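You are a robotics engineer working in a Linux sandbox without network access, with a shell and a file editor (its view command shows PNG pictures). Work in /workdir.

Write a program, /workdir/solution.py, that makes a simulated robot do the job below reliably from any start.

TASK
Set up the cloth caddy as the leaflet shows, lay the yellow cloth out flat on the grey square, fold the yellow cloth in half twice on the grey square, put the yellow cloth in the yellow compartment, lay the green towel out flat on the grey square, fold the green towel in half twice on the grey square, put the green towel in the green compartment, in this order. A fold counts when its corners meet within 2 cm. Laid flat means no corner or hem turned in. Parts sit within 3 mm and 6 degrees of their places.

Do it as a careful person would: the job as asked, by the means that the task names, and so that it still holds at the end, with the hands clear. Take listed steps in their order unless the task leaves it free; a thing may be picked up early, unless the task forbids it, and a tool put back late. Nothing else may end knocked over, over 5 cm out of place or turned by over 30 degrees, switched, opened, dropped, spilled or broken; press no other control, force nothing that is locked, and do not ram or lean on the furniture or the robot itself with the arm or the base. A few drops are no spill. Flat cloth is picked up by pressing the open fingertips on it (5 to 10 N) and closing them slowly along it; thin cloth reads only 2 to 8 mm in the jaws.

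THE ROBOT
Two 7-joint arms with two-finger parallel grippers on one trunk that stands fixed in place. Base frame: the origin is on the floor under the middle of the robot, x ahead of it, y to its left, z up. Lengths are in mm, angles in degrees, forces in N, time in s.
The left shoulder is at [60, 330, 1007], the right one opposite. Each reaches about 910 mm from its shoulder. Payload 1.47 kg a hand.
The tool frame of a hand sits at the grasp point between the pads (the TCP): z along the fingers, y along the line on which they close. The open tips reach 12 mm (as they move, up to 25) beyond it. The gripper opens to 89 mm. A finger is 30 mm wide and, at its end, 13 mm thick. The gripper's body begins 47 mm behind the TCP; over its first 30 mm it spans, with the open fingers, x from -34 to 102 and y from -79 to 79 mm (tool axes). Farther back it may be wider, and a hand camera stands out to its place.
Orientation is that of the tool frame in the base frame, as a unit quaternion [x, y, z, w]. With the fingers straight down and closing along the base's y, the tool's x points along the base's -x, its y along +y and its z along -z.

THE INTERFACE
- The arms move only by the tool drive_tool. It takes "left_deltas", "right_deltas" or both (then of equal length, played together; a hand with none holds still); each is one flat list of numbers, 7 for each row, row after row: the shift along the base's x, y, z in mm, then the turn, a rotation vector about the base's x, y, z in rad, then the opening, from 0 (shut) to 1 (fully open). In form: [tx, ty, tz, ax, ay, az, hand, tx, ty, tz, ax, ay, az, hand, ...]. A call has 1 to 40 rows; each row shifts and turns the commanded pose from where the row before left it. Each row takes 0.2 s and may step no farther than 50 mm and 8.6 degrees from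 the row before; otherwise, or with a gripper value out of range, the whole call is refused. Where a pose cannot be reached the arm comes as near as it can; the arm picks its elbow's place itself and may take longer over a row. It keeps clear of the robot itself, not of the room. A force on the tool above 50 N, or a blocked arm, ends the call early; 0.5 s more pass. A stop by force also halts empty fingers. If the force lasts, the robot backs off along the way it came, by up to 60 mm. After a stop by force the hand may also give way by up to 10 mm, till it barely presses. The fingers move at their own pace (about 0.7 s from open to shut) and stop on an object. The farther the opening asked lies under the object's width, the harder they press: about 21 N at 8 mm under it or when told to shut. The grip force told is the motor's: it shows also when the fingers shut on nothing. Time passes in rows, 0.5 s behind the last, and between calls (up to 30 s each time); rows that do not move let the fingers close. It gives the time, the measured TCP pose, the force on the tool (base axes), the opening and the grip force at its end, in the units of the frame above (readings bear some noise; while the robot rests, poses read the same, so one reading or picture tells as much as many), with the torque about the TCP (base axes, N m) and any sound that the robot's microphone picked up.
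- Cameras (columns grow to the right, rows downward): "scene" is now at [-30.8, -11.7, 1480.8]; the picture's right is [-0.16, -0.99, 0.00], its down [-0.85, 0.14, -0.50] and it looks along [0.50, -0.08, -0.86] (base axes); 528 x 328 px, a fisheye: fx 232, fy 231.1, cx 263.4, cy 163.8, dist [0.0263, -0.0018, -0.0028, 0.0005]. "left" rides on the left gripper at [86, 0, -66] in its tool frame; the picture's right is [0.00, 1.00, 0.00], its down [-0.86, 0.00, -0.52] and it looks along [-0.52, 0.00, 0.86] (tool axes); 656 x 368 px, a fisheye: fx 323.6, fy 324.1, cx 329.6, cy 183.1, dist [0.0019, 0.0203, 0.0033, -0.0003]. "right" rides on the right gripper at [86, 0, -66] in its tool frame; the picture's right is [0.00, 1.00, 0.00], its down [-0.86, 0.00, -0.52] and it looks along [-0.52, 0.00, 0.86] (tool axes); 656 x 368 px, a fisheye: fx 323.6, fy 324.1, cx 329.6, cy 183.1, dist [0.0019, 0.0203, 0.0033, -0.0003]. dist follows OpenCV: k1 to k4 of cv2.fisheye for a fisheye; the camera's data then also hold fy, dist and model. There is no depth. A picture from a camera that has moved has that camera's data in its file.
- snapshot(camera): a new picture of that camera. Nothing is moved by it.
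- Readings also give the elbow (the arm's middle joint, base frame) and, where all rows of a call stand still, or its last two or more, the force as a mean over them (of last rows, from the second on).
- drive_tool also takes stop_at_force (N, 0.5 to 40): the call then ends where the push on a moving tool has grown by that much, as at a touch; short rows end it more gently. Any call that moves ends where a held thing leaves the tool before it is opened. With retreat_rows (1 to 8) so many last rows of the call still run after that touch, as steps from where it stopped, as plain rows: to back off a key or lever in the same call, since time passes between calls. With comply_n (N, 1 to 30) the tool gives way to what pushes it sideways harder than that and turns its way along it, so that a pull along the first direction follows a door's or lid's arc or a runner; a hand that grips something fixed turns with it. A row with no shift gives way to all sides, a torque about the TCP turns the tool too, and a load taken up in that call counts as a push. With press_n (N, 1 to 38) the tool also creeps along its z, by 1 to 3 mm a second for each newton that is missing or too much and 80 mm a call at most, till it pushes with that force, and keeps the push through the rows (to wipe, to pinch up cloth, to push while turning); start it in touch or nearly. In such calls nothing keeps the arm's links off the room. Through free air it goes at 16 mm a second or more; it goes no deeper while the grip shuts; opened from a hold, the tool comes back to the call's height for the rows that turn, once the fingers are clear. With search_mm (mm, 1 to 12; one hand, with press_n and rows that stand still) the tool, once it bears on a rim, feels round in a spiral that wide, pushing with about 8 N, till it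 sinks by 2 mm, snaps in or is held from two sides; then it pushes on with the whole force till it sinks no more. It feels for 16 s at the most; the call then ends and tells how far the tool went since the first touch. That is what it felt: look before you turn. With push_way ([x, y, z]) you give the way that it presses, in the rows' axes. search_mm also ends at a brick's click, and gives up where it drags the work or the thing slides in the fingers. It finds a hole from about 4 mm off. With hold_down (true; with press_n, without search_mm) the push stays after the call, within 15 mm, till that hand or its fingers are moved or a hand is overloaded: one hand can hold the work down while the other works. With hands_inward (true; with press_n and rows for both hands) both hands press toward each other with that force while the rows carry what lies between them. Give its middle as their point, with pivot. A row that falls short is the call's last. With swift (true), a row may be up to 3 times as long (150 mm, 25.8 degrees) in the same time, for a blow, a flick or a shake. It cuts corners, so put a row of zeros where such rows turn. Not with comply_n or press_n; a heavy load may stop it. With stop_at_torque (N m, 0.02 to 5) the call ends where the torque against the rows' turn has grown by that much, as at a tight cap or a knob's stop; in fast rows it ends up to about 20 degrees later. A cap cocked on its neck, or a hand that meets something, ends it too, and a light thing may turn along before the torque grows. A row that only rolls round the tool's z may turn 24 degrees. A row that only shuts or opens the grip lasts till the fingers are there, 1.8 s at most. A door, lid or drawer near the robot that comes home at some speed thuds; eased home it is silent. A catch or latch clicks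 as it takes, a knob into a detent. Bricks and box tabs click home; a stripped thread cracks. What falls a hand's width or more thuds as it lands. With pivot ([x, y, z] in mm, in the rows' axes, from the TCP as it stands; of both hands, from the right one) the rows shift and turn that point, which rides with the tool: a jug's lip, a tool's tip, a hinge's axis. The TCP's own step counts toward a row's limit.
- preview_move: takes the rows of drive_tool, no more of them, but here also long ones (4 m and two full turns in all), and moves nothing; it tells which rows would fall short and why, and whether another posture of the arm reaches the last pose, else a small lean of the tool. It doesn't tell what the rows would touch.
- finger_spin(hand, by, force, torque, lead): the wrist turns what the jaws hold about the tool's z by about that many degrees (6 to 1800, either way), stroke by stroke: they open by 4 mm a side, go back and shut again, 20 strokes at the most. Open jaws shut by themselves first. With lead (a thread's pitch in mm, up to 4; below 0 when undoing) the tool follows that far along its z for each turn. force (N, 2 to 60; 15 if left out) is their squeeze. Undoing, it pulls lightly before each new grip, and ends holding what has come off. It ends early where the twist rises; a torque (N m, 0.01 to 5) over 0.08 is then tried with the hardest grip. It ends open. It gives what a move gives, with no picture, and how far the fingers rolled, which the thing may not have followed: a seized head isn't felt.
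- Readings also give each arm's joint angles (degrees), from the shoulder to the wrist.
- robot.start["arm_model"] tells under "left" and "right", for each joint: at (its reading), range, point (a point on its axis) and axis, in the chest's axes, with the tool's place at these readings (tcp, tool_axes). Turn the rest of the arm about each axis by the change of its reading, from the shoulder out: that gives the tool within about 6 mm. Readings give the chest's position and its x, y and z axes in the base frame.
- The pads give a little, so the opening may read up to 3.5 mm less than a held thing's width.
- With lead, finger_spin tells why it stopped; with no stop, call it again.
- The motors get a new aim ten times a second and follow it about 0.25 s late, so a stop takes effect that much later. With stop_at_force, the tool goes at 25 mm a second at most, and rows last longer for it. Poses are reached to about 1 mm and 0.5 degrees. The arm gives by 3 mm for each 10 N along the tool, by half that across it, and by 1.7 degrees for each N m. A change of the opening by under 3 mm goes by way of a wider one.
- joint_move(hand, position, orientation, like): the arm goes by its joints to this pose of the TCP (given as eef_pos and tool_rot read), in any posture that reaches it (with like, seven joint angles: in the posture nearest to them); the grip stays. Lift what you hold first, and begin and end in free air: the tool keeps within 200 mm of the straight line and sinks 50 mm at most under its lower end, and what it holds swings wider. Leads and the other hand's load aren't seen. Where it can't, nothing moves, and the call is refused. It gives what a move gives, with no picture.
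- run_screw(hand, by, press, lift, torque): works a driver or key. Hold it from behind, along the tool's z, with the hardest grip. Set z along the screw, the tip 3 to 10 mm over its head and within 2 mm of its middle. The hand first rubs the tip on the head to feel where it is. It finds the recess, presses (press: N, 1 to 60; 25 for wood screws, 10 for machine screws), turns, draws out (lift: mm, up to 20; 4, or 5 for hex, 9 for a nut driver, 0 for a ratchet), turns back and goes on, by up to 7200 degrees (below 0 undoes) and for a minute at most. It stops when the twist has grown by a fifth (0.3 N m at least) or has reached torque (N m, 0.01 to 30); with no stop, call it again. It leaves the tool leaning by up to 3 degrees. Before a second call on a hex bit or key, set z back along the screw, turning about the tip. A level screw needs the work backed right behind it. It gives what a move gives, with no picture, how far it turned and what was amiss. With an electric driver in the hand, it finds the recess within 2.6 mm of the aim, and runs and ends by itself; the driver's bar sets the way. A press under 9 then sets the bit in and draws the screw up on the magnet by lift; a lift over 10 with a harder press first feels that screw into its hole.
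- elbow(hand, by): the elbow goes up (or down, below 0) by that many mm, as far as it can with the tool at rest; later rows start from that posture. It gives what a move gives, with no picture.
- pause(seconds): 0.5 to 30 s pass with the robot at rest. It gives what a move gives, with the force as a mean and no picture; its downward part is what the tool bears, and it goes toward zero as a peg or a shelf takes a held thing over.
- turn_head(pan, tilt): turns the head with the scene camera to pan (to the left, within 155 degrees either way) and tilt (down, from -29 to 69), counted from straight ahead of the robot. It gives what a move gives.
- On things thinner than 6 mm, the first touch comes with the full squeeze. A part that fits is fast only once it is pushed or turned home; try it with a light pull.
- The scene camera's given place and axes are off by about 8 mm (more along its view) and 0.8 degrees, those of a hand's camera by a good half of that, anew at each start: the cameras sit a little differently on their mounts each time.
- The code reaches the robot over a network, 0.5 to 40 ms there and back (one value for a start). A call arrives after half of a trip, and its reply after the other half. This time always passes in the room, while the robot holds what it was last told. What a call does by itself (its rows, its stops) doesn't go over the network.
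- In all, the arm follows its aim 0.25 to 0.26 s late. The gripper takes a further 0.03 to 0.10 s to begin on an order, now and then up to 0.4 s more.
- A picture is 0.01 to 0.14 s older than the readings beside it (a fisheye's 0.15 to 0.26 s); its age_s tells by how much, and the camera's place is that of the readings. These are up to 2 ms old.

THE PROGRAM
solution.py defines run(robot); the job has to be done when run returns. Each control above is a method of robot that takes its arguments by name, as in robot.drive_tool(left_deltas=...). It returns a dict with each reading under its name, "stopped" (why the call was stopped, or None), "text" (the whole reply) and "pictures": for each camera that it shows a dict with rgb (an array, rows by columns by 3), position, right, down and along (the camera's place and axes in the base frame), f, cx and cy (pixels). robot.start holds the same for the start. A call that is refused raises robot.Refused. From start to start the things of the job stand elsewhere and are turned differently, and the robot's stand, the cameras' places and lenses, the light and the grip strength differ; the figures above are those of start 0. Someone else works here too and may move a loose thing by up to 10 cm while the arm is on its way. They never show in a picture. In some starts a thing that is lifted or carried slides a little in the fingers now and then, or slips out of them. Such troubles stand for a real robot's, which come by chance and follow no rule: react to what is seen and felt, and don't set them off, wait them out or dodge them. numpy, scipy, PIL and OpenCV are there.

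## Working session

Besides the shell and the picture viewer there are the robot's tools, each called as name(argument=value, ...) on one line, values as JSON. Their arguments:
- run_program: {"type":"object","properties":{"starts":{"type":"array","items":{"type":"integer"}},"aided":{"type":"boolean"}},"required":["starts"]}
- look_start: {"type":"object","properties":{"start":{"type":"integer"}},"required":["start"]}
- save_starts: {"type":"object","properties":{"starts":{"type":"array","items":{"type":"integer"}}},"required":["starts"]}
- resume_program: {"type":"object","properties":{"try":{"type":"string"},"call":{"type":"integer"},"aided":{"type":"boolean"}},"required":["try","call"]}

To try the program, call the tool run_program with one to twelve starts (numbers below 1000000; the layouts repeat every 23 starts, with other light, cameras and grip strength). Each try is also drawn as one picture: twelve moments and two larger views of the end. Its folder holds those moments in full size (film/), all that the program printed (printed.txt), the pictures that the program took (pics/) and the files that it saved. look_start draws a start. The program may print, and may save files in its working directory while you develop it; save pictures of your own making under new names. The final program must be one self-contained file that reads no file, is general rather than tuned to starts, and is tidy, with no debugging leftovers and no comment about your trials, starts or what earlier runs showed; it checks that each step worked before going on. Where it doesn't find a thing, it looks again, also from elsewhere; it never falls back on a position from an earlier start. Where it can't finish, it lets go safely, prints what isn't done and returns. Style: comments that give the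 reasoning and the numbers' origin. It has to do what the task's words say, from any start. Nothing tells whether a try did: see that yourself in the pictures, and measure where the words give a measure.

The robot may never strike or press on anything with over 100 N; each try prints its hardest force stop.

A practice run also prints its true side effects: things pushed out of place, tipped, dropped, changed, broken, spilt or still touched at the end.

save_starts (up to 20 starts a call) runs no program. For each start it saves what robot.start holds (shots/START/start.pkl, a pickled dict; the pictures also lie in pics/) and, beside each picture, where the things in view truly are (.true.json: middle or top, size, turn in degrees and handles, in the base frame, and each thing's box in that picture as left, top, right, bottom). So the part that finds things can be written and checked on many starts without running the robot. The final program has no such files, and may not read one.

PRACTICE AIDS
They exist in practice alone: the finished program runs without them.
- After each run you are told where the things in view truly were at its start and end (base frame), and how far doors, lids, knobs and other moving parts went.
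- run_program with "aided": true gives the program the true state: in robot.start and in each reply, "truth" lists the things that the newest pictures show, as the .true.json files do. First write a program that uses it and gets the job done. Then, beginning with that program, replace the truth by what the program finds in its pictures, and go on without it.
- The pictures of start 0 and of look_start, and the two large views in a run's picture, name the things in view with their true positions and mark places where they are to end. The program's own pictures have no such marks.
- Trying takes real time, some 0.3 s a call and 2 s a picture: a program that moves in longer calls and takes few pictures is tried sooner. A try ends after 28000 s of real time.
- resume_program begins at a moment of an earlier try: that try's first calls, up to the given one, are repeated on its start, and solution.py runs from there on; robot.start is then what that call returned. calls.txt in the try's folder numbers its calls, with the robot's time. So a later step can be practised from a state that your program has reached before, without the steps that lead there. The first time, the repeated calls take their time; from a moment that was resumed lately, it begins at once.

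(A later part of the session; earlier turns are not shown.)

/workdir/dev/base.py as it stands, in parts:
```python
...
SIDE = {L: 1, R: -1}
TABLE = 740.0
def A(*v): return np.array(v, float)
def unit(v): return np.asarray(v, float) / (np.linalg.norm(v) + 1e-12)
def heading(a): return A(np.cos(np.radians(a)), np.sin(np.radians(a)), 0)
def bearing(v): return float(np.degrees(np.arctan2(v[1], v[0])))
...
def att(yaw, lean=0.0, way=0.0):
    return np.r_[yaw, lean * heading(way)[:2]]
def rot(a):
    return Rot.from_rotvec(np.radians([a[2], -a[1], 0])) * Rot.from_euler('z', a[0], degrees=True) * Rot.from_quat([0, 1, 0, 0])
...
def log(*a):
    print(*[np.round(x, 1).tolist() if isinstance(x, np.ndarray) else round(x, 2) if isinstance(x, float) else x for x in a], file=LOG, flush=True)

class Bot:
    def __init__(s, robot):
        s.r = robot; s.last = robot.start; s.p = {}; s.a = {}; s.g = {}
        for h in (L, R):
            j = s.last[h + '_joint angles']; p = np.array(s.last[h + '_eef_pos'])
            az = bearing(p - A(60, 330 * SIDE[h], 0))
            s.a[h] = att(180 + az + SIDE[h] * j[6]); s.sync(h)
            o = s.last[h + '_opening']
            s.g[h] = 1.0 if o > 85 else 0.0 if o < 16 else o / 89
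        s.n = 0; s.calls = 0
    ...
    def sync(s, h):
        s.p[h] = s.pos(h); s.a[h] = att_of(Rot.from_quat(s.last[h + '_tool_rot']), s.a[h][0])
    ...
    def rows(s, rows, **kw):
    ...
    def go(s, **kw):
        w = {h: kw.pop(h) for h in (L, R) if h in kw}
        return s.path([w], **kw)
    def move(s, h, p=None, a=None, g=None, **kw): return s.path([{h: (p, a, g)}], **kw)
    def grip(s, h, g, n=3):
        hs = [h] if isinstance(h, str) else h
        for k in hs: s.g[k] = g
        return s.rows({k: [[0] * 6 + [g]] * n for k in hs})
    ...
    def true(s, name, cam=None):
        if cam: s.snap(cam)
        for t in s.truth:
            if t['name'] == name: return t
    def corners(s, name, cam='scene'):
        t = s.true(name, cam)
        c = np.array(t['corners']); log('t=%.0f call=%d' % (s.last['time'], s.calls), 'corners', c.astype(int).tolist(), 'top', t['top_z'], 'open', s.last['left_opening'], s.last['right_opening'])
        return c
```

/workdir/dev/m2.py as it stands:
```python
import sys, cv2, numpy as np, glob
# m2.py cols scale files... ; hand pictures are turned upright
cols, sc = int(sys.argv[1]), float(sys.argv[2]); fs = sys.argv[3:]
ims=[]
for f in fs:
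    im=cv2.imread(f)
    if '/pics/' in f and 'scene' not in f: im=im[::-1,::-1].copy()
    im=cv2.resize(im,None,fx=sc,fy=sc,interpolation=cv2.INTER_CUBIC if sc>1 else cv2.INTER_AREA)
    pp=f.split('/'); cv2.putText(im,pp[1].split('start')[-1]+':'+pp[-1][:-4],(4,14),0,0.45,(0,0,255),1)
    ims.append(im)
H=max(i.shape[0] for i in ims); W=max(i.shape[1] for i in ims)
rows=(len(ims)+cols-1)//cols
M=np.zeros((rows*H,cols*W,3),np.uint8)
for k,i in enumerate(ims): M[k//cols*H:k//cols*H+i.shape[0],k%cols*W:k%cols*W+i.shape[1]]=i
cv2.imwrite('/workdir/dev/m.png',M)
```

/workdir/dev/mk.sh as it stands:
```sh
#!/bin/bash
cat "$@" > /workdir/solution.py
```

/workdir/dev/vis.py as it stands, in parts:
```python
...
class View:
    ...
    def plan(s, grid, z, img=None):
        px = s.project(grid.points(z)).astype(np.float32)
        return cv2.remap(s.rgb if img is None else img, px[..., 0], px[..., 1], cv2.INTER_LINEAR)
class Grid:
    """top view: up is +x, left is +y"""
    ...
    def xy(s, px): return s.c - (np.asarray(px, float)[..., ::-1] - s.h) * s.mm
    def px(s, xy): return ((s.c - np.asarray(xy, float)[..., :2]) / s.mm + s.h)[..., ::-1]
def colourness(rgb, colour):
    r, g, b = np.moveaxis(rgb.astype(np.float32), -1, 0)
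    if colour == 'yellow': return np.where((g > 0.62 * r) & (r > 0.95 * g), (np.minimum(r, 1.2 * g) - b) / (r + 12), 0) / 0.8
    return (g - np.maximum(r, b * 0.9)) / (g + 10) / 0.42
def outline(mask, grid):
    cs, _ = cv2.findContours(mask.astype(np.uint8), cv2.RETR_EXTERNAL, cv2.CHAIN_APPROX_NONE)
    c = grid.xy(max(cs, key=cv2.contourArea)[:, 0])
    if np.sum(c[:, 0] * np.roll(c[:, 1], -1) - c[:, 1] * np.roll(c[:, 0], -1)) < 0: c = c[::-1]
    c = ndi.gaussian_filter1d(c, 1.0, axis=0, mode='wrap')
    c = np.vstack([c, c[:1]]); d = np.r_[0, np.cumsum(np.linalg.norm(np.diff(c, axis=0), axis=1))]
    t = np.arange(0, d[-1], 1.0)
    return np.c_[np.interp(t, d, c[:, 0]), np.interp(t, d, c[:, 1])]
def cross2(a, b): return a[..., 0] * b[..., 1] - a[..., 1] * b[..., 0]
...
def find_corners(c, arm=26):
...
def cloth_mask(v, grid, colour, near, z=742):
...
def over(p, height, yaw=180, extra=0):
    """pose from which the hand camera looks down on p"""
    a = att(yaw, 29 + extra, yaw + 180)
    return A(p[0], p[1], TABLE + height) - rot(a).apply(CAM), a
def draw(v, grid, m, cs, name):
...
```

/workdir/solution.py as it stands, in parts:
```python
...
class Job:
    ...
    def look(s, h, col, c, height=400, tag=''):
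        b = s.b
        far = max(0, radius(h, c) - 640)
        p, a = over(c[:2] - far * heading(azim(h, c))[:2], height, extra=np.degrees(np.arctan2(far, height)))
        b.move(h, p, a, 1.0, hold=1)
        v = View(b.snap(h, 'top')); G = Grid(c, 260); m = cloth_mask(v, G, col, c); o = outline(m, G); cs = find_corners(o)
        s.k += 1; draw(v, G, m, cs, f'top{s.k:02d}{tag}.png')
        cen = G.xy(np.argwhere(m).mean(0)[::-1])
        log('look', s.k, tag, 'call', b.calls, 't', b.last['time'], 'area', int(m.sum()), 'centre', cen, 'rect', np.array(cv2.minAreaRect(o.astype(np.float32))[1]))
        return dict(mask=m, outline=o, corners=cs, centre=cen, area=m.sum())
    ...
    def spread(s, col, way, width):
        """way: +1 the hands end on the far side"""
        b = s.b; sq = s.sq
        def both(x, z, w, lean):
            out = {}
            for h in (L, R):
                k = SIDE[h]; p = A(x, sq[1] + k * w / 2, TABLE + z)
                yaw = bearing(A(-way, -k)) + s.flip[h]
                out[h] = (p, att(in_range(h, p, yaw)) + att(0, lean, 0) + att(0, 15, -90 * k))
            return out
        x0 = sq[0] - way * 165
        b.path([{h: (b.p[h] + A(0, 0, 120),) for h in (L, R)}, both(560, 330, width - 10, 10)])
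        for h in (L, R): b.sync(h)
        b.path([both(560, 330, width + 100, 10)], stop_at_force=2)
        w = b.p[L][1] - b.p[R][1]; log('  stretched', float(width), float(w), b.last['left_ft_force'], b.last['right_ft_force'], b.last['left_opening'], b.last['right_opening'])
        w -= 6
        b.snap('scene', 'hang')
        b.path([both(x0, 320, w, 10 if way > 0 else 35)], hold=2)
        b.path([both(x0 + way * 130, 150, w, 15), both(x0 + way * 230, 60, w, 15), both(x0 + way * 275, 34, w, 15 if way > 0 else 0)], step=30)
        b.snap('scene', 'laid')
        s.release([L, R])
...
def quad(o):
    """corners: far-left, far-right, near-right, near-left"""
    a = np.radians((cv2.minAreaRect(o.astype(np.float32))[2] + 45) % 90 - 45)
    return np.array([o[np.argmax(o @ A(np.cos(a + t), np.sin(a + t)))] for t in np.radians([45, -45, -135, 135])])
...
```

View /workdir/dev/m.png

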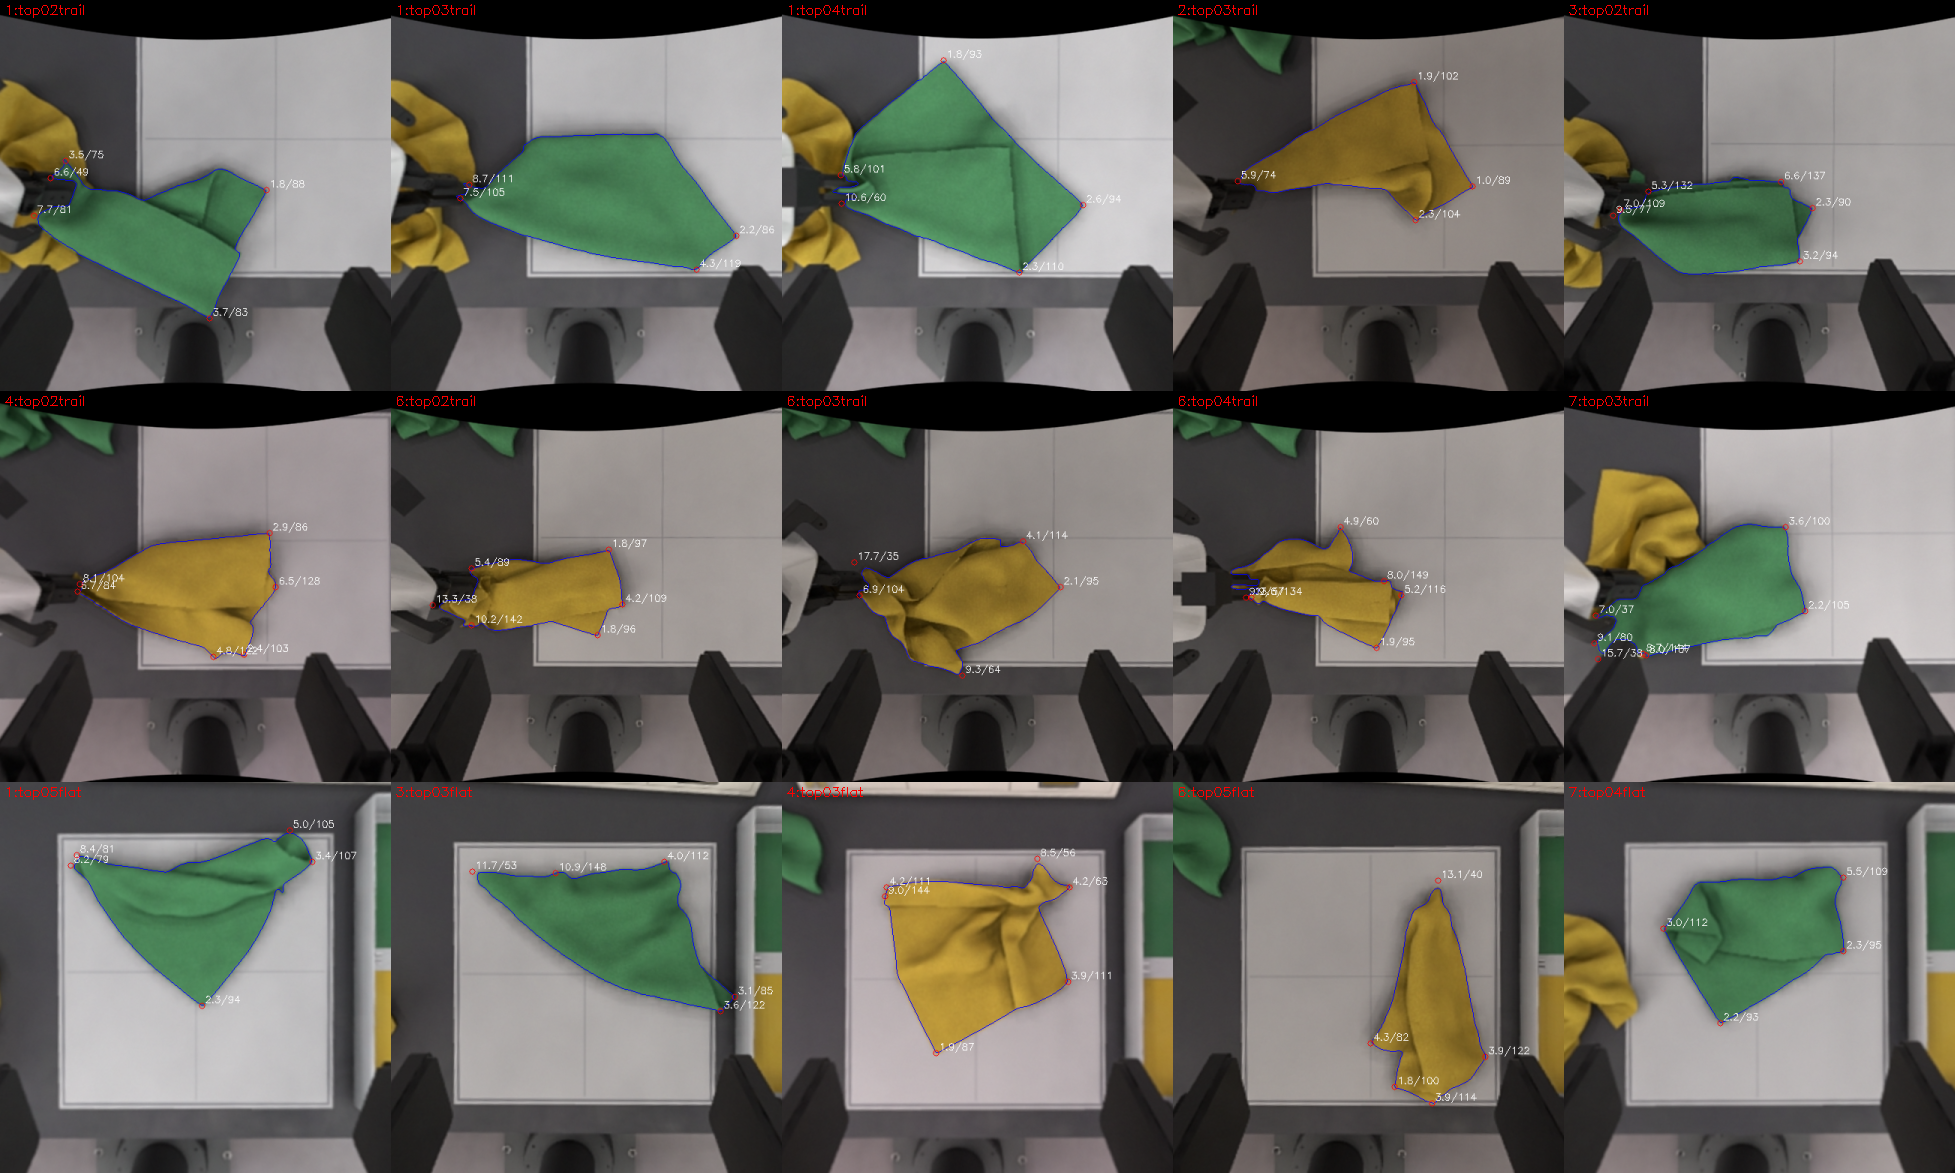

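```bash
cd /workdir; cat > dev/cl2.py <<'E'

OTHER = {L: R, R: L}
def azim(h, p): return bearing(np.asarray(p)[:2] - A(60, 330 * SIDE[h]))
def radius(h, p): return float(np.linalg.norm(np.asarray(p)[:2] - A(60, 330 * SIDE[h])))
def wrap(a): return (a + 180) % 360 - 180
def in_range(h, p, yaw):
    mid = 180 + azim(h, p)
    return mid + wrap(yaw - mid)
def tip_pose(p, a, z): return A(p[0], p[1], z) - rot(a).apply(A(0, 0, 25))
def reach_lean(h, p, yaw):
    return att(yaw, np.clip((radius(h, p) - 695) * 0.25, 0, 40), azim(h, p))
PARK = {L: (A(430, 400, 1000), att(190)), R: (A(430, -400, 1000), att(170))}
PINCH = {'yellow': (31, 46), 'green': (36, 54)}
SIZE = {'yellow': (255, 255), 'green': (250, 280)}
def holds(b, h): return b.last[h + '_opening'] > 0.8
def quad(o):
    """corners: far-left, far-right, near-right, near-left"""
    a = np.radians((cv2.minAreaRect(o.astype(np.float32))[2] + 45) % 90 - 45)
    return np.array([o[np.argmax(o @ A(np.cos(a + t), np.sin(a + t)))] for t in np.radians([45, -45, -135, 135])])
def across(o, p, d):
    n = A(-d[1], d[0]); near = o[np.abs((o - p) @ n) < 1.5]; t = (near - p) @ d
    return p + d * t.min(), p + d * t.max()
def run_of(o, i, sgn, most=310):
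    """length of the nearly straight stretch of outline that leaves point i"""
    P = o[(i + sgn * np.arange(min(most, len(o) // 2))) % len(o)]; n = 25
    for k in range(30, len(P), 3):
        d = unit(P[k] - P[0]); dev = np.abs(cross2(P[:k] - P[0], d)).max()
        if dev > 4 + 0.035 * k or unit(P[k] - P[k - 9]) @ d < 0.72: break
        n = k
    return n
def seams(rgb, mask):
    """strength of sharp brightness steps inside the cloth"""
    lum = np.log(cv2.GaussianBlur(rgb[..., 1].astype(np.float32), (0, 0), 1.2) + 8)
    g = np.hypot(cv2.Sobel(lum, cv2.CV_32F, 1, 0), cv2.Sobel(lum, cv2.CV_32F, 0, 1)) / 8
    return g * ndi.binary_erosion(mask, iterations=5)
class Job:
    def __init__(s, b, sq, col):
        s.b = b; s.sq = sq; s.k = 0; s.col = col; s.inset, s.jaw = PINCH[col]; s.var = {}; s.rng = np.random.default_rng(1)
    def look(s, h, c, height=400, tag=''):
        b = s.b; col = s.col
        far = max(0, radius(h, c) - 640)
        p, a = over(c[:2] - far * heading(azim(h, c))[:2], height, extra=np.degrees(np.arctan2(far, height)))
        b.path([{h: (p, a, 1.0), OTHER[h]: PARK[OTHER[h]]}], hold=1)
        v = View(b.snap(h, 'top')); G = Grid(c, 260); m = cloth_mask(v, G, col, c); o = outline(m, G); cs = find_corners(o)
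        sm = seams(v.plan(G, 742), m)
        for q in cs:
            spot = np.zeros(m.shape, np.uint8); cv2.circle(spot, tuple(int(x) for x in G.px(q['tip'] + 22 * q['inward'])), 26, 1, -1)
            q['seam'] = float(np.sort(sm[spot > 0])[-40]); q['cost'] += abs(q['angle'] - 90) / 15 + np.clip((q['seam'] - 0.018) * 60, 0, 2.5)
        cs.sort(key=lambda q: q['cost'])
        s.k += 1; s.name = f'top{s.k:02d}{tag}.png'; draw(v, G, m, cs, s.name); s.G = G
        cen = G.xy(np.argwhere(m).mean(0)[::-1]); q4 = quad(o)
        sides = np.linalg.norm(q4 - np.roll(q4, -1, 0), axis=1); fill = m.sum() / cv2.contourArea(q4.astype(np.float32))
        log('look', s.k, tag, 'call', b.calls, 't', b.last['time'], 'area', int(m.sum()), 'centre', cen, 'sides', sides, 'fill', float(fill), 'seam', int((sm > 0.04).sum()))
        return dict(mask=m, outline=o, corners=cs, centre=cen, area=m.sum(), quad=q4, sides=sides, fill=fill, seam=(sm > 0.04).sum())
    def mark(s, spots):
        im = cv2.imread(s.name)
        for h, q in spots.items():
            p = tuple(int(x) for x in s.G.px(q['tip'] + s.inset * q['inward'])); cv2.putText(im, h[0].upper(), (p[0] - 5, p[1] + 5), 0, 0.6, (255, 0, 255), 2)
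        cv2.imwrite(s.name, im)
    def pose(s, h, q, turn=0):
        """pinch pose for a spot; turn: how far the spot is to be turned afterwards"""
        p = q['tip'] + q.get('inset', s.inset) * q['inward']; want = bearing(q['inward']); mid = 180 + azim(h, p); best = None
        for flip in (0, 180):
            y = wrap(want + flip - mid)
            lo, hi = max(-165, -165 - turn), min(165, 165 - turn); c = float(np.clip(y, lo, hi))
            cost = abs(c - y) + (22 if flip else 0)
            if best is None or cost < best[0]: best = (cost, mid + c)
        return p, reach_lean(h, p, best[1])
    def refine(s, h, q):
        v = View(s.b.snap(h, 'near')); G = Grid(q['tip'], 70)
        m = v.plan(G, 742, colourness(cv2.GaussianBlur(v.rgb, (0, 0), 0.8), s.col)) > 0.5
        if m.sum() < 500: return None
        cs = [e for e in find_corners(outline(m, G), 22) if np.linalg.norm(e['tip'] - q['tip']) < 25 and e['inward'] @ q['inward'] > 0.8]
        return cs[0] if cs else q
    def pinch(s, spots, turn=0, f=7, jaw=None):
        b = s.b; w = jaw or s.jaw
        poses = {h: s.pose(h, q, turn) for h, q in spots.items()}
        b.path([{h: (tip_pose(p, a, TABLE + 90), a, w / 89) for h, (p, a) in poses.items()}])
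        for h, (p, a) in poses.items():
            q = spots[h]
            if 'angle' in q:
                e = s.refine(h, q)
                if e is None: return False
                log('  refine', e['tip'] - q['tip']); p = p + e['tip'] - q['tip']
            lift = 15 * np.sin(np.radians(np.linalg.norm(a[1:])))
            b.path([{h: (tip_pose(p, a, TABLE + 40),)}, {h: (tip_pose(p, a, TABLE + lift + 9),)}])
            b.move(h, tip_pose(p, a, TABLE + lift - 8), stop_at_force=3)
            t0 = b.last['time']
            r = b.rows({h: [[0] * 6 + [g] for g in list(np.linspace(w - 9, 14, 3) / 89) + [0]]}, press_n=f, push_way=[0, 0, -1]); b.g[h] = 0
            b.move(h, b.p[h] + A(0, 0, 12))
            log('  pinch', h, r[h + '_eef_pos'], a, 'open', r[h + '_opening'], b.last[h + '_opening'], 'dt', r['time'] - t0)
            if not holds(b, h): return False
        return True
    def release(s, hands, shift=(0, 0)):
        b = s.b
        b.grip(hands, 0.45, 1)
        b.path([{h: (b.p[h] + A(*shift, 25),) for h in hands}, {h: (b.p[h] + A(*shift, 110),) for h in hands}])
    def trail(s, h, yaw):
        b = s.b; k = SIDE[h]; x = 545
        P = lambda y, z: A(x, s.sq[1] + k * y, TABLE + z)
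        first = A(*(b.p[h][:2] * 0.7 + P(0, 0)[:2] * 0.3), TABLE + 300)
        b.path([{h: (first, att(yaw, 20, azim(h, first)))}, {h: (P(-60, 390), att(yaw, 30, -k * 70))}, {h: (P(-140, 385), att(yaw, 35, -k * 70))}], hold=0)
        if not holds(b, h): return False
        b.path([{h: (P(-80, 320),)}, {h: (P(40, 215), att(yaw, 30, -k * 80))}, {h: (P(170, 70),)}, {h: (P(275, 36), att(yaw, 20, -k * 90))}], step=45)
        return holds(b, h)
    def pairs(s, st):
        o = st['outline']; cs = st['corners']; lo, hi = SIZE[s.col]; out = []
        for q in cs:
            if q['cost'] > 4.5: continue
            for sgn in (1, -1):
                n = run_of(o, q['i'], sgn); end = o[(q['i'] + sgn * n) % len(o)]
                e = min(cs, key=lambda e: np.linalg.norm(e['tip'] - end))
                if np.linalg.norm(e['tip'] - end) > 22:
                    d = unit(end - q['tip']); e = dict(tip=end, inward=unit(sgn * A(-d[1], d[0]) - d), cost=7.0)
                n = np.linalg.norm(e['tip'] - q['tip'])
                if 165 < n < hi + 25: out.append((q['cost'] + 0.4 * min(e['cost'], 7) + max(0, lo - 20 - n) / 20, q, e))
            for e in cs:
                d = e['tip'] - q['tip']; n = np.linalg.norm(d)
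                if e['cost'] > 3.5 or q['cost'] > 3.5 or not 165 < n < hi + 10: continue
                facing = min(q['inward'] @ d, -e['inward'] @ d) / n
                out.append((q['cost'] + e['cost'] + 1 + (3 if facing > 0.9 else 0), q, e))
        best = None
        for cost, q, e in out:
            for sp in ({L: q, R: e}, {L: e, R: q}):
                p = {h: sp[h]['tip'] + s.inset * sp[h]['inward'] for h in sp}; d = unit(p[L] - p[R])
                if max(radius(h, p[h]) for h in p) > 770 or d[1] < -0.05 or np.linalg.norm(p[L] - p[R]) < 130: continue
                c = cost + max(0, max(radius(h, p[h]) for h in p) - 720) / 25 + (1 - d[1])
                if best is None or c < best[0]: best = (c, sp)
        return best
    def spread(s, sp, centre):
        b = s.b; sq = s.sq; lo, hi = SIZE[s.col]
        d = unit(sp[L]['tip'] - sp[R]['tip']); turn = wrap(90 - bearing(d))
        way = 1 if (sp[L]['inward'] + sp[R]['inward']) @ A(d[1], -d[0]) < 0 else -1
        if not s.pinch(sp, turn): return False
        yaw = {h: b.a[h][0] + turn for h in (L, R)}
        for h in (L, R):
            want = bearing(A(-way, -SIDE[h])); y = yaw[h] + np.clip(wrap(2 * (want - yaw[h])) / 2, -50, 50)
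            mid = 180 + azim(h, A(500 if way < 0 else 700, sq[1] + SIDE[h] * 110)); yaw[h] = np.clip(y, mid - 165, mid + 165)
        def both(x, z, w, lean):
            return {h: (A(x, sq[1] + SIDE[h] * w / 2, TABLE + z), att(yaw[h]) + att(0, lean, 0) + att(0, 15, -90 * SIDE[h])) for h in (L, R)}
        w = np.linalg.norm(b.p[L] - b.p[R])
        b.path([{h: (b.p[h] + A(0, 0, 100),) for h in (L, R)}, both(580, 330, w, 10)])
        for h in (L, R): b.sync(h)
        b.path([both(580, 330, hi + 10, 10)], stop_at_force=2)
        w0 = w; w = b.p[L][1] - b.p[R][1]; log('  way', way, 'turn', float(turn), 'stretched', float(w0), float(w), b.last['left_opening'], b.last['right_opening'])
        if not (holds(b, L) and holds(b, R)): return False
        w -= 5; n = lo if w > (lo + hi) / 2 - 35 else hi
        end = 710 if way > 0 else 480
        at = lambda t, z, lean=15: both(end + way * t, z, w, lean if way > 0 else max(lean, 15 - t / 15))
        if s.var['lay'] == 'T':
            b.path([at(-320, n + 40)], hold=3)
            b.snap('scene', 'hang')
            b.path([at(-290, n - 5), at(-230, n - 25), at(-150, n - 90), at(-70, 70), at(-25, 36, 10), at(0, 32, 10)], step=35)
        else:
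            b.path([at(-130, n + 60)], hold=3)
            b.snap('scene', 'hang')
            b.path([at(-170, n + 60), at(-250, n + 55), at(-290, n + 30), at(-240, n - 40), at(-160, n - 130), at(-95, 65), at(-60, 42), at(-30, 35, 12), at(0, 32, 10)], step=140, turn=20, swift=True, hold=1)
        s.release([L, R])
        return True
    def put_down(s):
        b = s.b; held = [h for h in (L, R) if b.g[h] == 0 and holds(b, h)]
        for h in (L, R):
            if h not in held[:1]: b.path([{h: (b.p[h] + A(0, 0, 100 if b.p[h][2] < 900 else 0), None, 0.6)}, {h: PARK[h]}])
        if held: s.trail(held[0], 180); s.release(held[:1])
    def flat(s, st):
        sharp = sum(any(np.linalg.norm(e['tip'] - p) < 10 and 65 < e['angle'] < 108 for e in st['corners']) for p in st['quad'])
        return sharp == 4 and 0.93 < st['fill'] < 1.05 and st['sides'].min() > 215 and st['area'] > 58000 and st['seam'] < 60
    def flatten(s, c, limit):
        b = s.b; eye = L
        while b.last['time'] < limit:
            st = s.look(eye, c); c = st['centre']; eye = R
            if s.flat(st): return st
            best = s.pairs(st)
            if best and best[0] < 8:
                log('  pair', best[0]); s.mark(best[1])
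                if not s.spread(best[1], c): s.put_down()
                c = s.sq; continue
            good = [q for q in st['corners'] if q['cost'] < 5 and radius(L, q['tip'] + 30 * q['inward']) < 730]
            if good: q = good[0]
            else:
                p = max([p for p in st['outline'][::5] if radius(L, p) < 720], key=lambda p: np.linalg.norm(p - c))
                q = dict(tip=p, inward=unit(c - p), inset=38)
            s.mark({L: q}); b.go(right=PARK[R])
            if s.pinch({L: q}) and s.trail(L, s.rng.choice([90, 150, 240, 270])): c = A(545, s.sq[1] + 100)
            else: eye = L
            s.release([L])
    def fold1_mid(s, st):
        b = s.b; sq = s.sq; q = st['quad']
        mid = {L: (q[0] + q[3]) / 2, R: (q[1] + q[2]) / 2}; d = unit(mid[L] - mid[R])
        mid[R], mid[L] = across(st['outline'], (mid[L] + mid[R]) / 2, d)
        half = (st['sides'][1] + st['sides'][3]) / 4
        if not s.pinch({h: dict(tip=mid[h], inward=-SIDE[h] * d, inset=20) for h in (L, R)}): return log('missed')
        w = np.linalg.norm(b.p[L] - b.p[R])
        def both(x, z, w, lean=0): return {h: (A(x, sq[1] + SIDE[h] * w / 2, TABLE + z), att(270 if h == L else 90, lean, 0)) for h in (L, R)}
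        b.path([both(sq[0], half + 50, w)], step=30)
        b.path([both(sq[0], half + 50, w + 40)], stop_at_force=1.5)
        w2 = b.p[L][1] - b.p[R][1] - 4; log('w', float(w), float(w2)); w = w2
        b.path([both(720, half + 40, w, 20)], hold=3)
        b.snap('scene')
        b.path([both(690, half + 10, w, 20), both(630, half - 5, w, 20), both(570, 60, w, 30), both(515, 40, w, 40)], step=25)
        b.grip([L, R], 0.3, 2)
        b.path([both(480, 90, w, 35)])
    def fold1_end(s, st):
        b = s.b; q = st['quad']
        sp = {h: min(st['corners'], key=lambda e: np.linalg.norm(e['tip'] - q[i])) for h, i in ((L, 0), (R, 1))}
        if not s.pinch(sp): return log('missed')
        p0 = {h: b.p[h].copy() for h in sp}; a0 = {h: b.a[h].copy() for h in sp}
        d = unit(q[0] + q[1] - q[2] - q[3]); n = A(-d[1], d[0]); k = s.inset * 0.707
        goal = {L: q[3] + d * (k + 5) - n * k, R: q[2] + d * (k + 5) + n * k}
        def at(t, z, lean):
            return {h: (A(*(p0[h][:2] * (1 - t) + goal[h] * t), TABLE + z), att(a0[h][0], lean, bearing(d))) for h in sp}
        b.path([at(0.1, 75, 10), at(0.3, 110, 25), at(0.55, 115, 40), at(0.8, 90, 50), at(1, 48, 55)], step=25, hold=1)
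        b.snap('scene')
        b.grip([L, R], 0.4, 2)
        b.path([at(1.2, 55, 55), at(1.3, 120, 40)], step=25)
    def fold2_mid(s, st):
        b = s.b; sq = s.sq; q = st['quad']
        c = q.mean(0); d = unit(q[0] + q[3] - q[1] - q[2]); half = np.linalg.norm(q[0] + q[3] - q[1] - q[2]) / 4
        c = np.mean(across(st['outline'], c, A(d[1], -d[0])), 0)
        if not s.pinch({R: dict(tip=c, inward=A(-d[1], d[0]), inset=0)}, f=9, jaw=56): return log('missed')
        P = lambda y, z, lean=0: {R: (A(c[0], sq[1] + y, TABLE + z), att(180, lean, 90))}
        b.path([P(0, half + 50), P(120, half + 40, 20)], step=30, hold=3)
        b.snap('scene')
        b.path([P(90, half + 10, 20), P(30, half - 5, 20), P(-30, 60, 30), P(-80, 40, 40)], step=25)
        b.grip(R, 0.35, 2)
        b.path([P(-115, 90, 35)])
    def fold2_end(s, st):
        b = s.b; q = st['quad']; d = unit(q[0] + q[3] - q[1] - q[2])
        lo, hi = across(st['outline'], q.mean(0), d)
        if not s.pinch({R: dict(tip=hi, inward=-d, inset=20)}, f=9, jaw=56): return log('missed')
        p0 = b.p[R].copy(); a0 = b.a[R].copy(); goal = lo + d * 25
        at = lambda t, z, lean: {R: (A(*(p0[:2] * (1 - t) + goal * t), TABLE + z), att(a0[0], lean, bearing(d)))}
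        b.path([at(0.1, 75, 10), at(0.3, 110, 25), at(0.55, 115, 40), at(0.8, 90, 50), at(1, 52, 55)], step=25, hold=1)
        b.snap('scene')
        b.grip(R, 0.4, 2)
        b.path([at(1.12, 70, 55), at(1.2, 130, 40)], step=25)
E
cat > dev/e8.py <<'E'

def run(robot):
    b = Bot(robot); b.truth = robot.start['truth']
    k = XS.index(int(robot.start['left_eef_pos'][0]))
    col = 'yellow' if k % 2 == 0 else 'green'; name = 'yellow cloth' if k % 2 == 0 else 'green towel'
    c = np.array(b.true(name)['centre']); sq = np.array(b.true('grey square')['top']); y = np.array(b.true('yellow cloth')['centre'])
    J = Job(b, sq, col); J.var = dict(lay='TF'[k // 2 % 2], fold=['mid', 'end', 'mid'][k // 4]); log(col, J.var)
    b.go(left=(A(500, 250, 1050), att(180)), right=PARK[R])
    if col == 'green':
        b.path([{L: (A(y[0], y[1], 850), att(180), 0.7)}, {L: (A(y[0], y[1], 775),)}]); b.grip(L, 0, 1)
        b.path([{L: (A(y[0], y[1], 1050),)}, {L: (A(526, sq[1] - 290, 1050), att(150))}, {L: (A(526, sq[1] - 290, 870),)}]); b.grip(L, 0.7, 1)
        b.path([{L: (A(526, sq[1] - 290, 1050),)}, {L: (A(500, 250, 1050), att(180))}])
    st = J.flatten(c, 190)
    if st is None: return J.look(R, sq, 400, 'last')
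    getattr(J, 'fold1_' + J.var['fold'])(st)
    st = J.look(R, sq, 330, 'fold1')
    getattr(J, 'fold2_' + J.var['fold'])(st)
    st = J.look(R, st['centre'], 280, 'fold2')
E
python3 - <<'E' > dev/xs.py
import pickle
print('\nXS =', [int(pickle.load(open(f'/workdir/shots/{k}/start.pkl','rb'))['left_eef_pos'][0]) for k in range(12)])
E
cat dev/xs.py; dev/mk.sh dev/base.py dev/vis.py dev/cl2.py dev/xs.py dev/e8.py
cat > dev/t2.py <<'E'
import sys, glob, os; os.chdir('/tmp'); sys.path.insert(0,'/workdir')
from solution import *
class Fake:
    calls=0; last={'time':0}
    def path(s,*a,**k): pass
    def snap(s,*a): return s.pic
for f in sorted(glob.glob('/workdir/runs/010_start*/snap_*_top.pkl')):
    d=pickle.load(open(f,'rb')); k=int(f.split('start')[1].split('/')[0]); b=Fake(); b.pic=list(d['pictures'].values())[0]
    col='yellow' if k%2==0 else 'green'; t=[t for t in d['truth'] if t['name'].startswith(col) and 'centre' in t and ('cloth' in t['name'] or 'towel' in t['name'])][0]
    J=Job(b,A(605,0),col); J.k=k*10+int(f.split('snap_')[1][:3])
    st=J.look(L,np.array(t['centre'])); best=J.pairs(st)
    if best: J.mark(best[1])
    print(J.name, J.flat(st), st['seam'], best and round(best[0],1), [(round(q['cost'],1),round(q['seam'],3)) for q in st['corners'][:4]])
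E
rm -f /tmp/top*.png; python3 dev/t2.py; mkdir -p dev/o; cp /tmp/top*.png dev/o/; python3 dev/m2.py 6 0.62 dev/o/top*.png
```

```text
XS = [442, 531, 383, 457, 453, 440, 384, 438, 380, 481, 388, 453]
top02.png False 4052 None [(np.float64(4.5), 0.048), (np.float64(5.7), 0.088), (np.float64(7.2), 0.093), (np.float64(8.0), 0.067)]
top03.png False 1480 None [(np.float64(4.5), 0.023), (np.float64(5.0), 0.03), (np.float64(5.1), 0.062), (np.float64(15.0), 0.039)]
top06.png False 420 7.2 [(np.float64(4.1), 0.053), (np.float64(4.5), 0.018), (np.float64(4.5), 0.013), (np.float64(4.7), 0.022)]
top12.png False 4137 None [(np.float64(3.0), 0.015), (np.float64(3.9), 0.032)]
top13.png False 1780 7.0 [(np.float64(2.0), 0.01), (np.float64(4.1), 0.014), (np.float64(5.6), 0.038), (np.float64(9.4), 0.038)]
top14.png False 270 None [(np.float64(2.4), 0.007), (np.float64(6.3), 0.013), (np.float64(11.0), 0.103), (np.float64(12.6), 0.103)]
top15.png False 2693 3.6 [(np.float64(2.1), 0.008), (np.float64(2.9), 0.009), (np.float64(6.2), 0.087), (np.float64(9.0), 0.141)]
top18.png False 2208 7.8 [(np.float64(2.6), 0.007), (np.float64(7.1), 0.1), (np.float64(8.5), 0.09), (np.float64(10.8), 0.049)]
top22.png False 5341 8.6 [(np.float64(3.3), 0.011), (np.float64(3.3), 0.01), (np.float64(5.4), 0.074), (np.float64(5.5), 0.118)]
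top23.png False 5267 8.2 [(np.float64(3.0), 0.013), (np.float64(3.2), 0.036), (np.float64(3.3), 0.011), (np.float64(5.6), 0.123)]
top24.png False 1243 None [(np.float64(1.1), 0.018), (np.float64(5.2), 0.08), (np.float64(5.7), 0.118), (np.float64(9.0), 0.051)]
top27.png False 915 2.9 [(np.float64(1.7), 0.01), (np.float64(3.0), 0.008), (np.float64(4.2), 0.077), (np.float64(8.9), 0.009)]
top32.png False 3600 None [(np.float64(3.4), 0.016), (np.float64(4.8), 0.036)]
top33.png False 1739 None [(np.float64(3.7), 0.021), (np.float64(4.9), 0.094), (np.float64(10.6), 0.1), (np.float64(10.8), 0.079)]
top36.png False 270 None [(np.float64(5.9), 0.1), (np.float64(6.8), 0.039), (np.float64(8.3), 0.1), (np.float64(14.2), 0.015)]
top42.png False 4375 None [(np.float64(2.1), 0.01), (np.float64(5.7), 0.085), (np.float64(6.9), 0.048), (np.float64(7.5), 0.163)]
top43.png False 1358 8.5 [(np.float64(3.2), 0.019), (np.float64(3.6), 0.024), (np.float64(7.0), 0.016), (np.float64(9.5), 0.186)]
top46.png False 2833 6.0 [(np.float64(2.0), 0.006), (np.float64(5.3), 0.014), (np.float64(7.3), 0.046), (np.float64(8.0), 0.052)]
top52.png False 2598 None [(np.float64(3.0), 0.017), (np.float64(6.0), 0.027), (np.float64(7.0), 0.117), (np.float64(8.9), 0.064)]
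top53.png False 941 None [(np.float64(2.3), 0.009), (np.float64(6.4), 0.014), (np.float64(6.5), 0.022), (np.float64(7.0), 0.02)]
top54.png False 1555 6.8 [(np.float64(1.8), 0.012), (np.float64(4.5), 0.098), (np.float64(6.3), 0.134), (np.float64(6.9), 0.119)]
top57.png True 0 6.0 [(np.float64(2.4), 0.016), (np.float64(4.6), 0.008), (np.float64(4.8), 0.018), (np.float64(6.1), 0.024)]
top62.png False 4175 None [(np.float64(2.8), 0.007), (np.float64(5.5), 0.077), (np.float64(7.2), 0.063), (np.float64(8.7), 0.119)]
top63.png False 1734 None [(np.float64(2.2), 0.013), (np.float64(3.6), 0.041), (np.float64(5.6), 0.02), (np.float64(7.9), 0.142)]
top64.png False 3728 None [(np.float64(2.4), 0.012), (np.float64(5.9), 0.022), (np.float64(10.3), 0.083), (np.float64(12.6), 0.045)]
top65.png False 2552 None [(np.float64(4.7), 0.069), (np.float64(6.9), 0.017), (np.float64(9.5), 0.095), (np.float64(14.4), 0.104)]
top68.png False 1069 None [(np.float64(5.0), 0.081), (np.float64(5.0), 0.022), (np.float64(6.1), 0.016), (np.float64(8.1), 0.071)]
top72.png False 4794 None [(np.float64(3.7), 0.025), (np.float64(4.7), 0.033), (np.float64(8.2), 0.073), (np.float64(11.3), 0.045)]
top73.png False 352 None [(np.float64(4.8), 0.01), (np.float64(4.9), 0.059), (np.float64(5.0), 0.012)]
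top74.png False 253 None [(np.float64(3.3), 0.014), (np.float64(4.5), 0.022), (np.float64(9.8), 0.019), (np.float64(11.3), 0.031)]
top77.png False 1415 5.6 [(np.float64(2.4), 0.008), (np.float64(2.6), 0.014), (np.float64(6.9), 0.02), (np.float64(7.0), 0.089)]
```

View /workdir/dev/m.png

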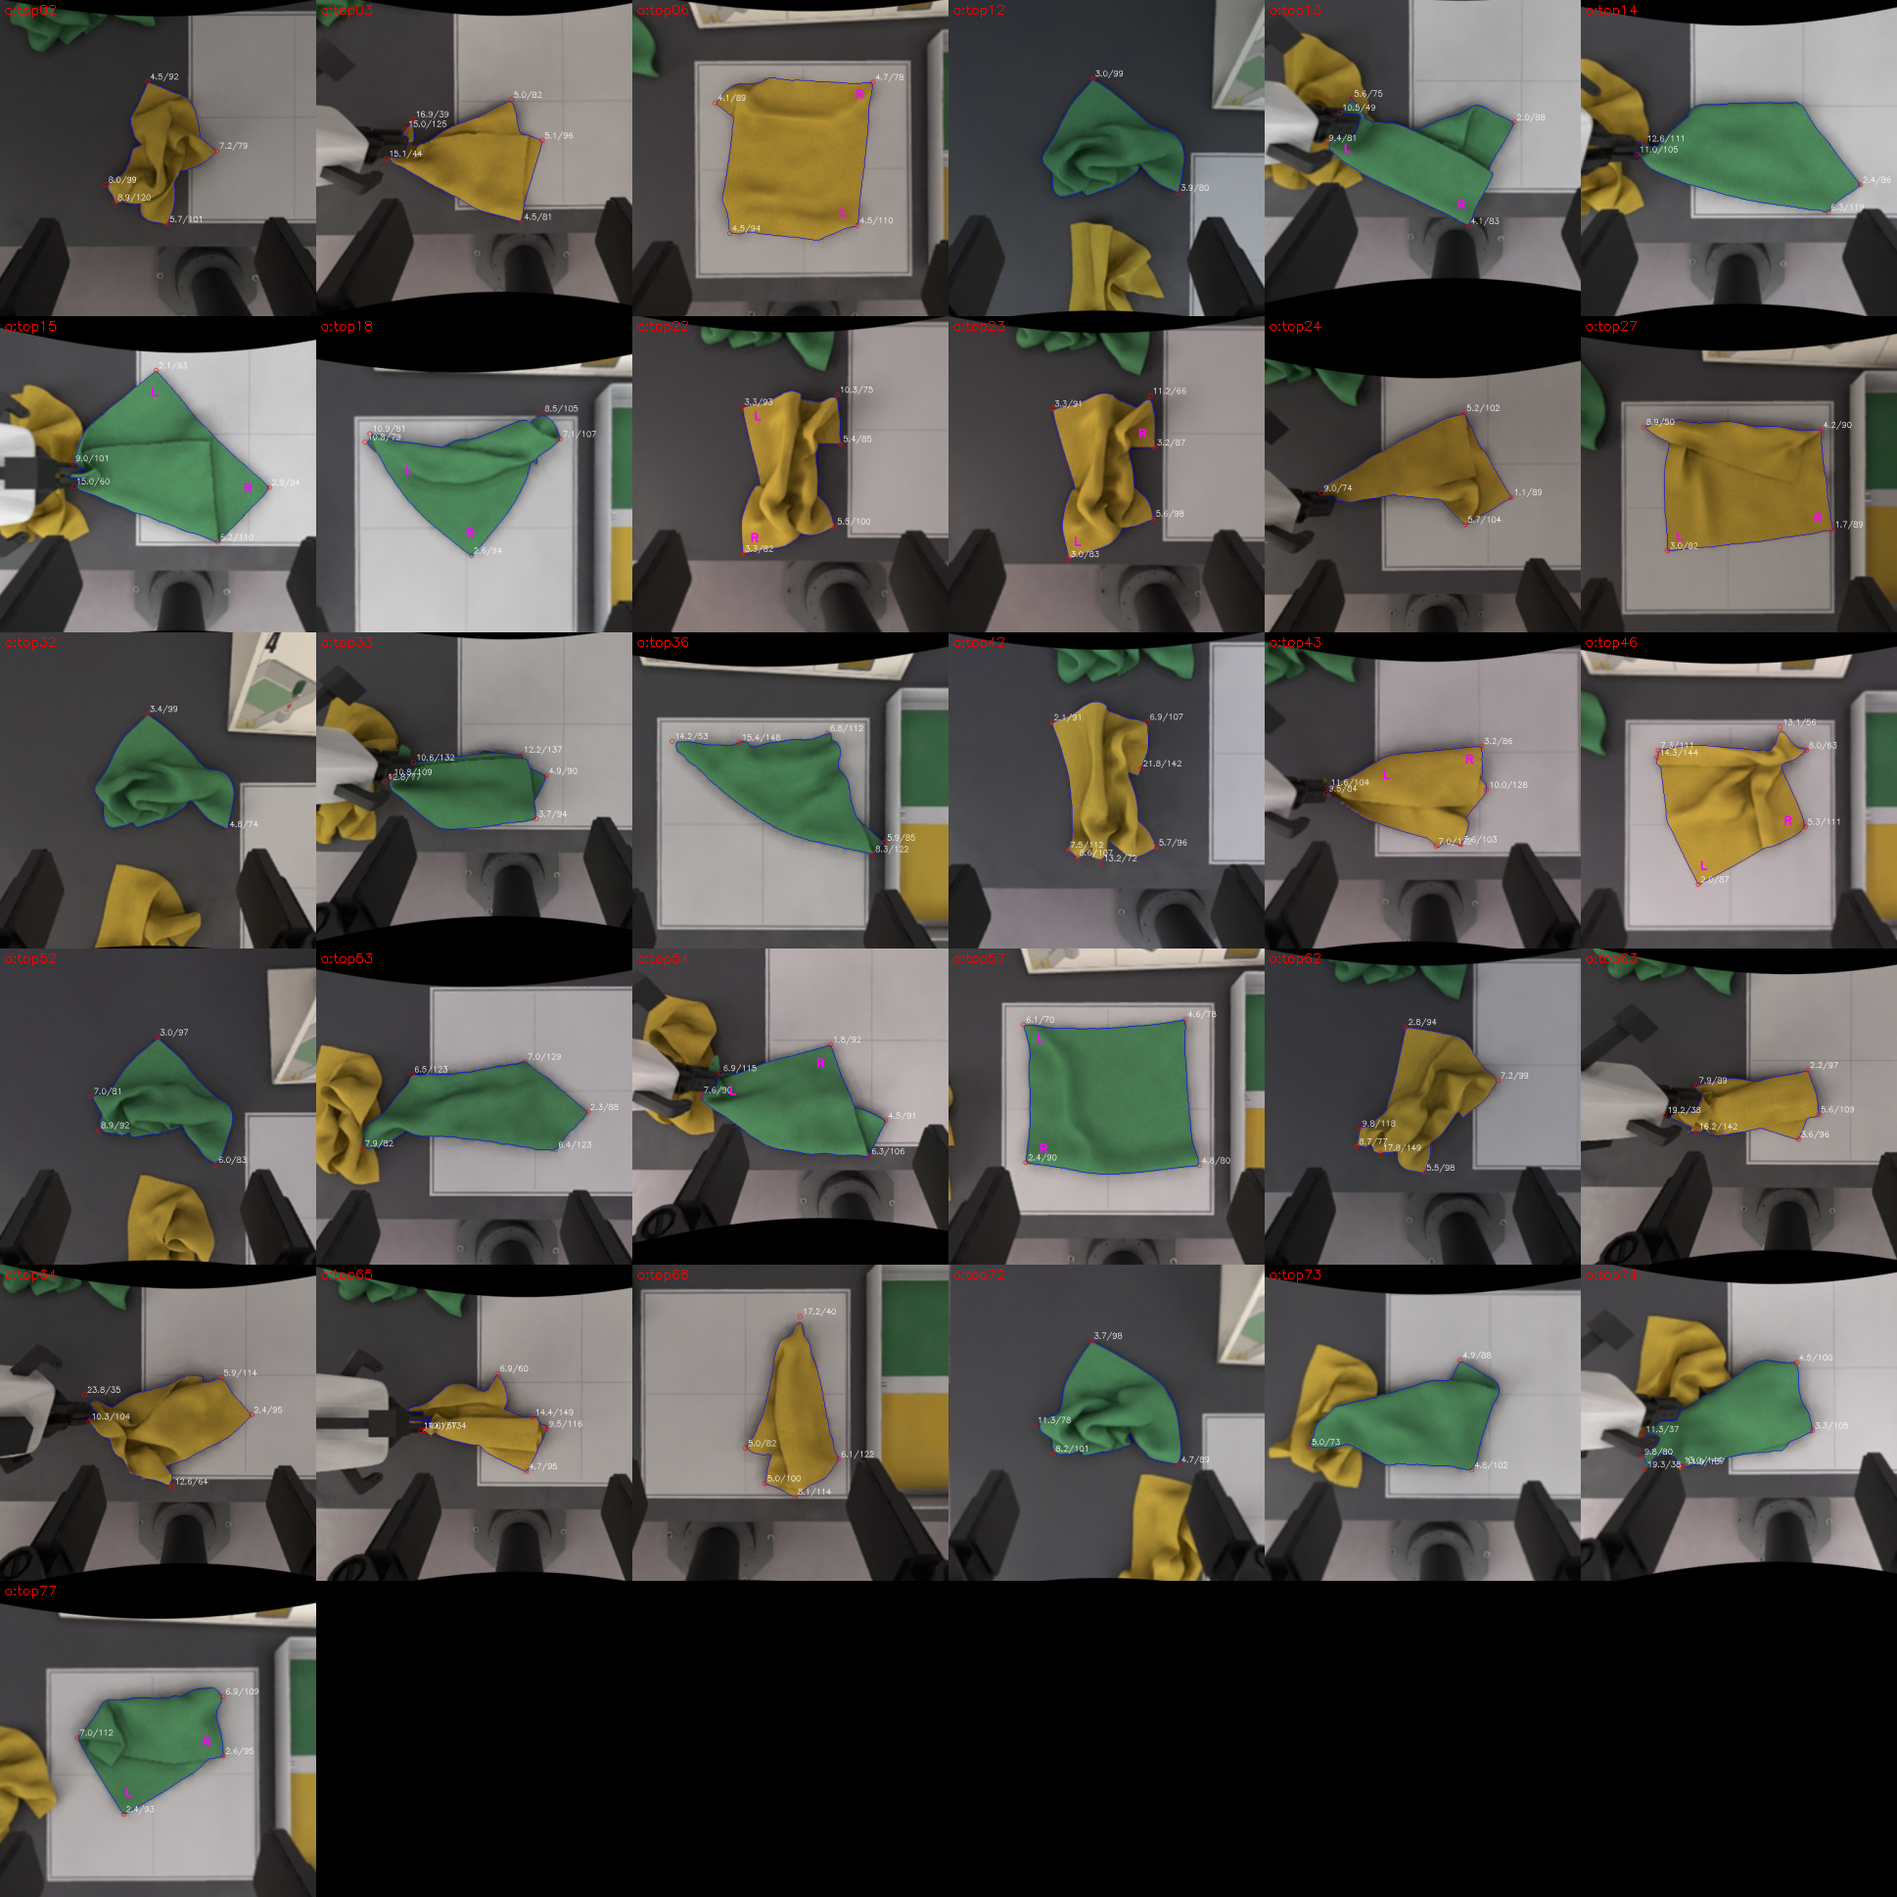

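```bash
cd /workdir; python3 - <<'E'
s=open('dev/cl2.py').read()
s=s.replace("or np.linalg.norm(p[L] - p[R]) < 130: continue","or apart(p) < 135: continue")
s=s.replace("class Job:","""def apart(p):
    gaps = []
    for h in (L, R):
        a = A(60, 330 * SIDE[h]); d = p[h] - a; t = np.clip((p[OTHER[h]] - a) @ d / (d @ d), 0, 1)
        gaps.append(np.linalg.norm(a + t * d - p[OTHER[h]]))
    return min(gaps)
class Job:""")
open('dev/cl2.py','w').write(s)
s=open('dev/e8.py').read()
s=s.replace("int(robot.start['left_eef_pos'][0])","[int(x) for x in robot.start['left_eef_pos'][:2]]")
open('dev/e8.py','w').write(s)
import pickle
open('dev/xs.py','w').write('\nXS = %s\n' % [[int(x) for x in pickle.load(open(f'/workdir/shots/{k}/start.pkl','rb'))['left_eef_pos'][:2]] for k in range(23)])
E
dev/mk.sh dev/base.py dev/vis.py dev/cl2.py dev/xs.py dev/e8.py; python3 dev/t2.py | cut -c1-30 | grep -v None
```

```text
top13.png False 1780 7.0 [(np.
top15.png False 2693 3.6 [(np.
top18.png False 2208 7.8 [(np.
top23.png False 5267 8.2 [(np.
top27.png False 915 2.9 [(np.f
top43.png False 1358 8.5 [(np.
top46.png False 2833 6.0 [(np.
top54.png False 1555 6.8 [(np.
top57.png True 0 6.3 [(np.floa
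top77.png False 1415 5.6 [(np.
```

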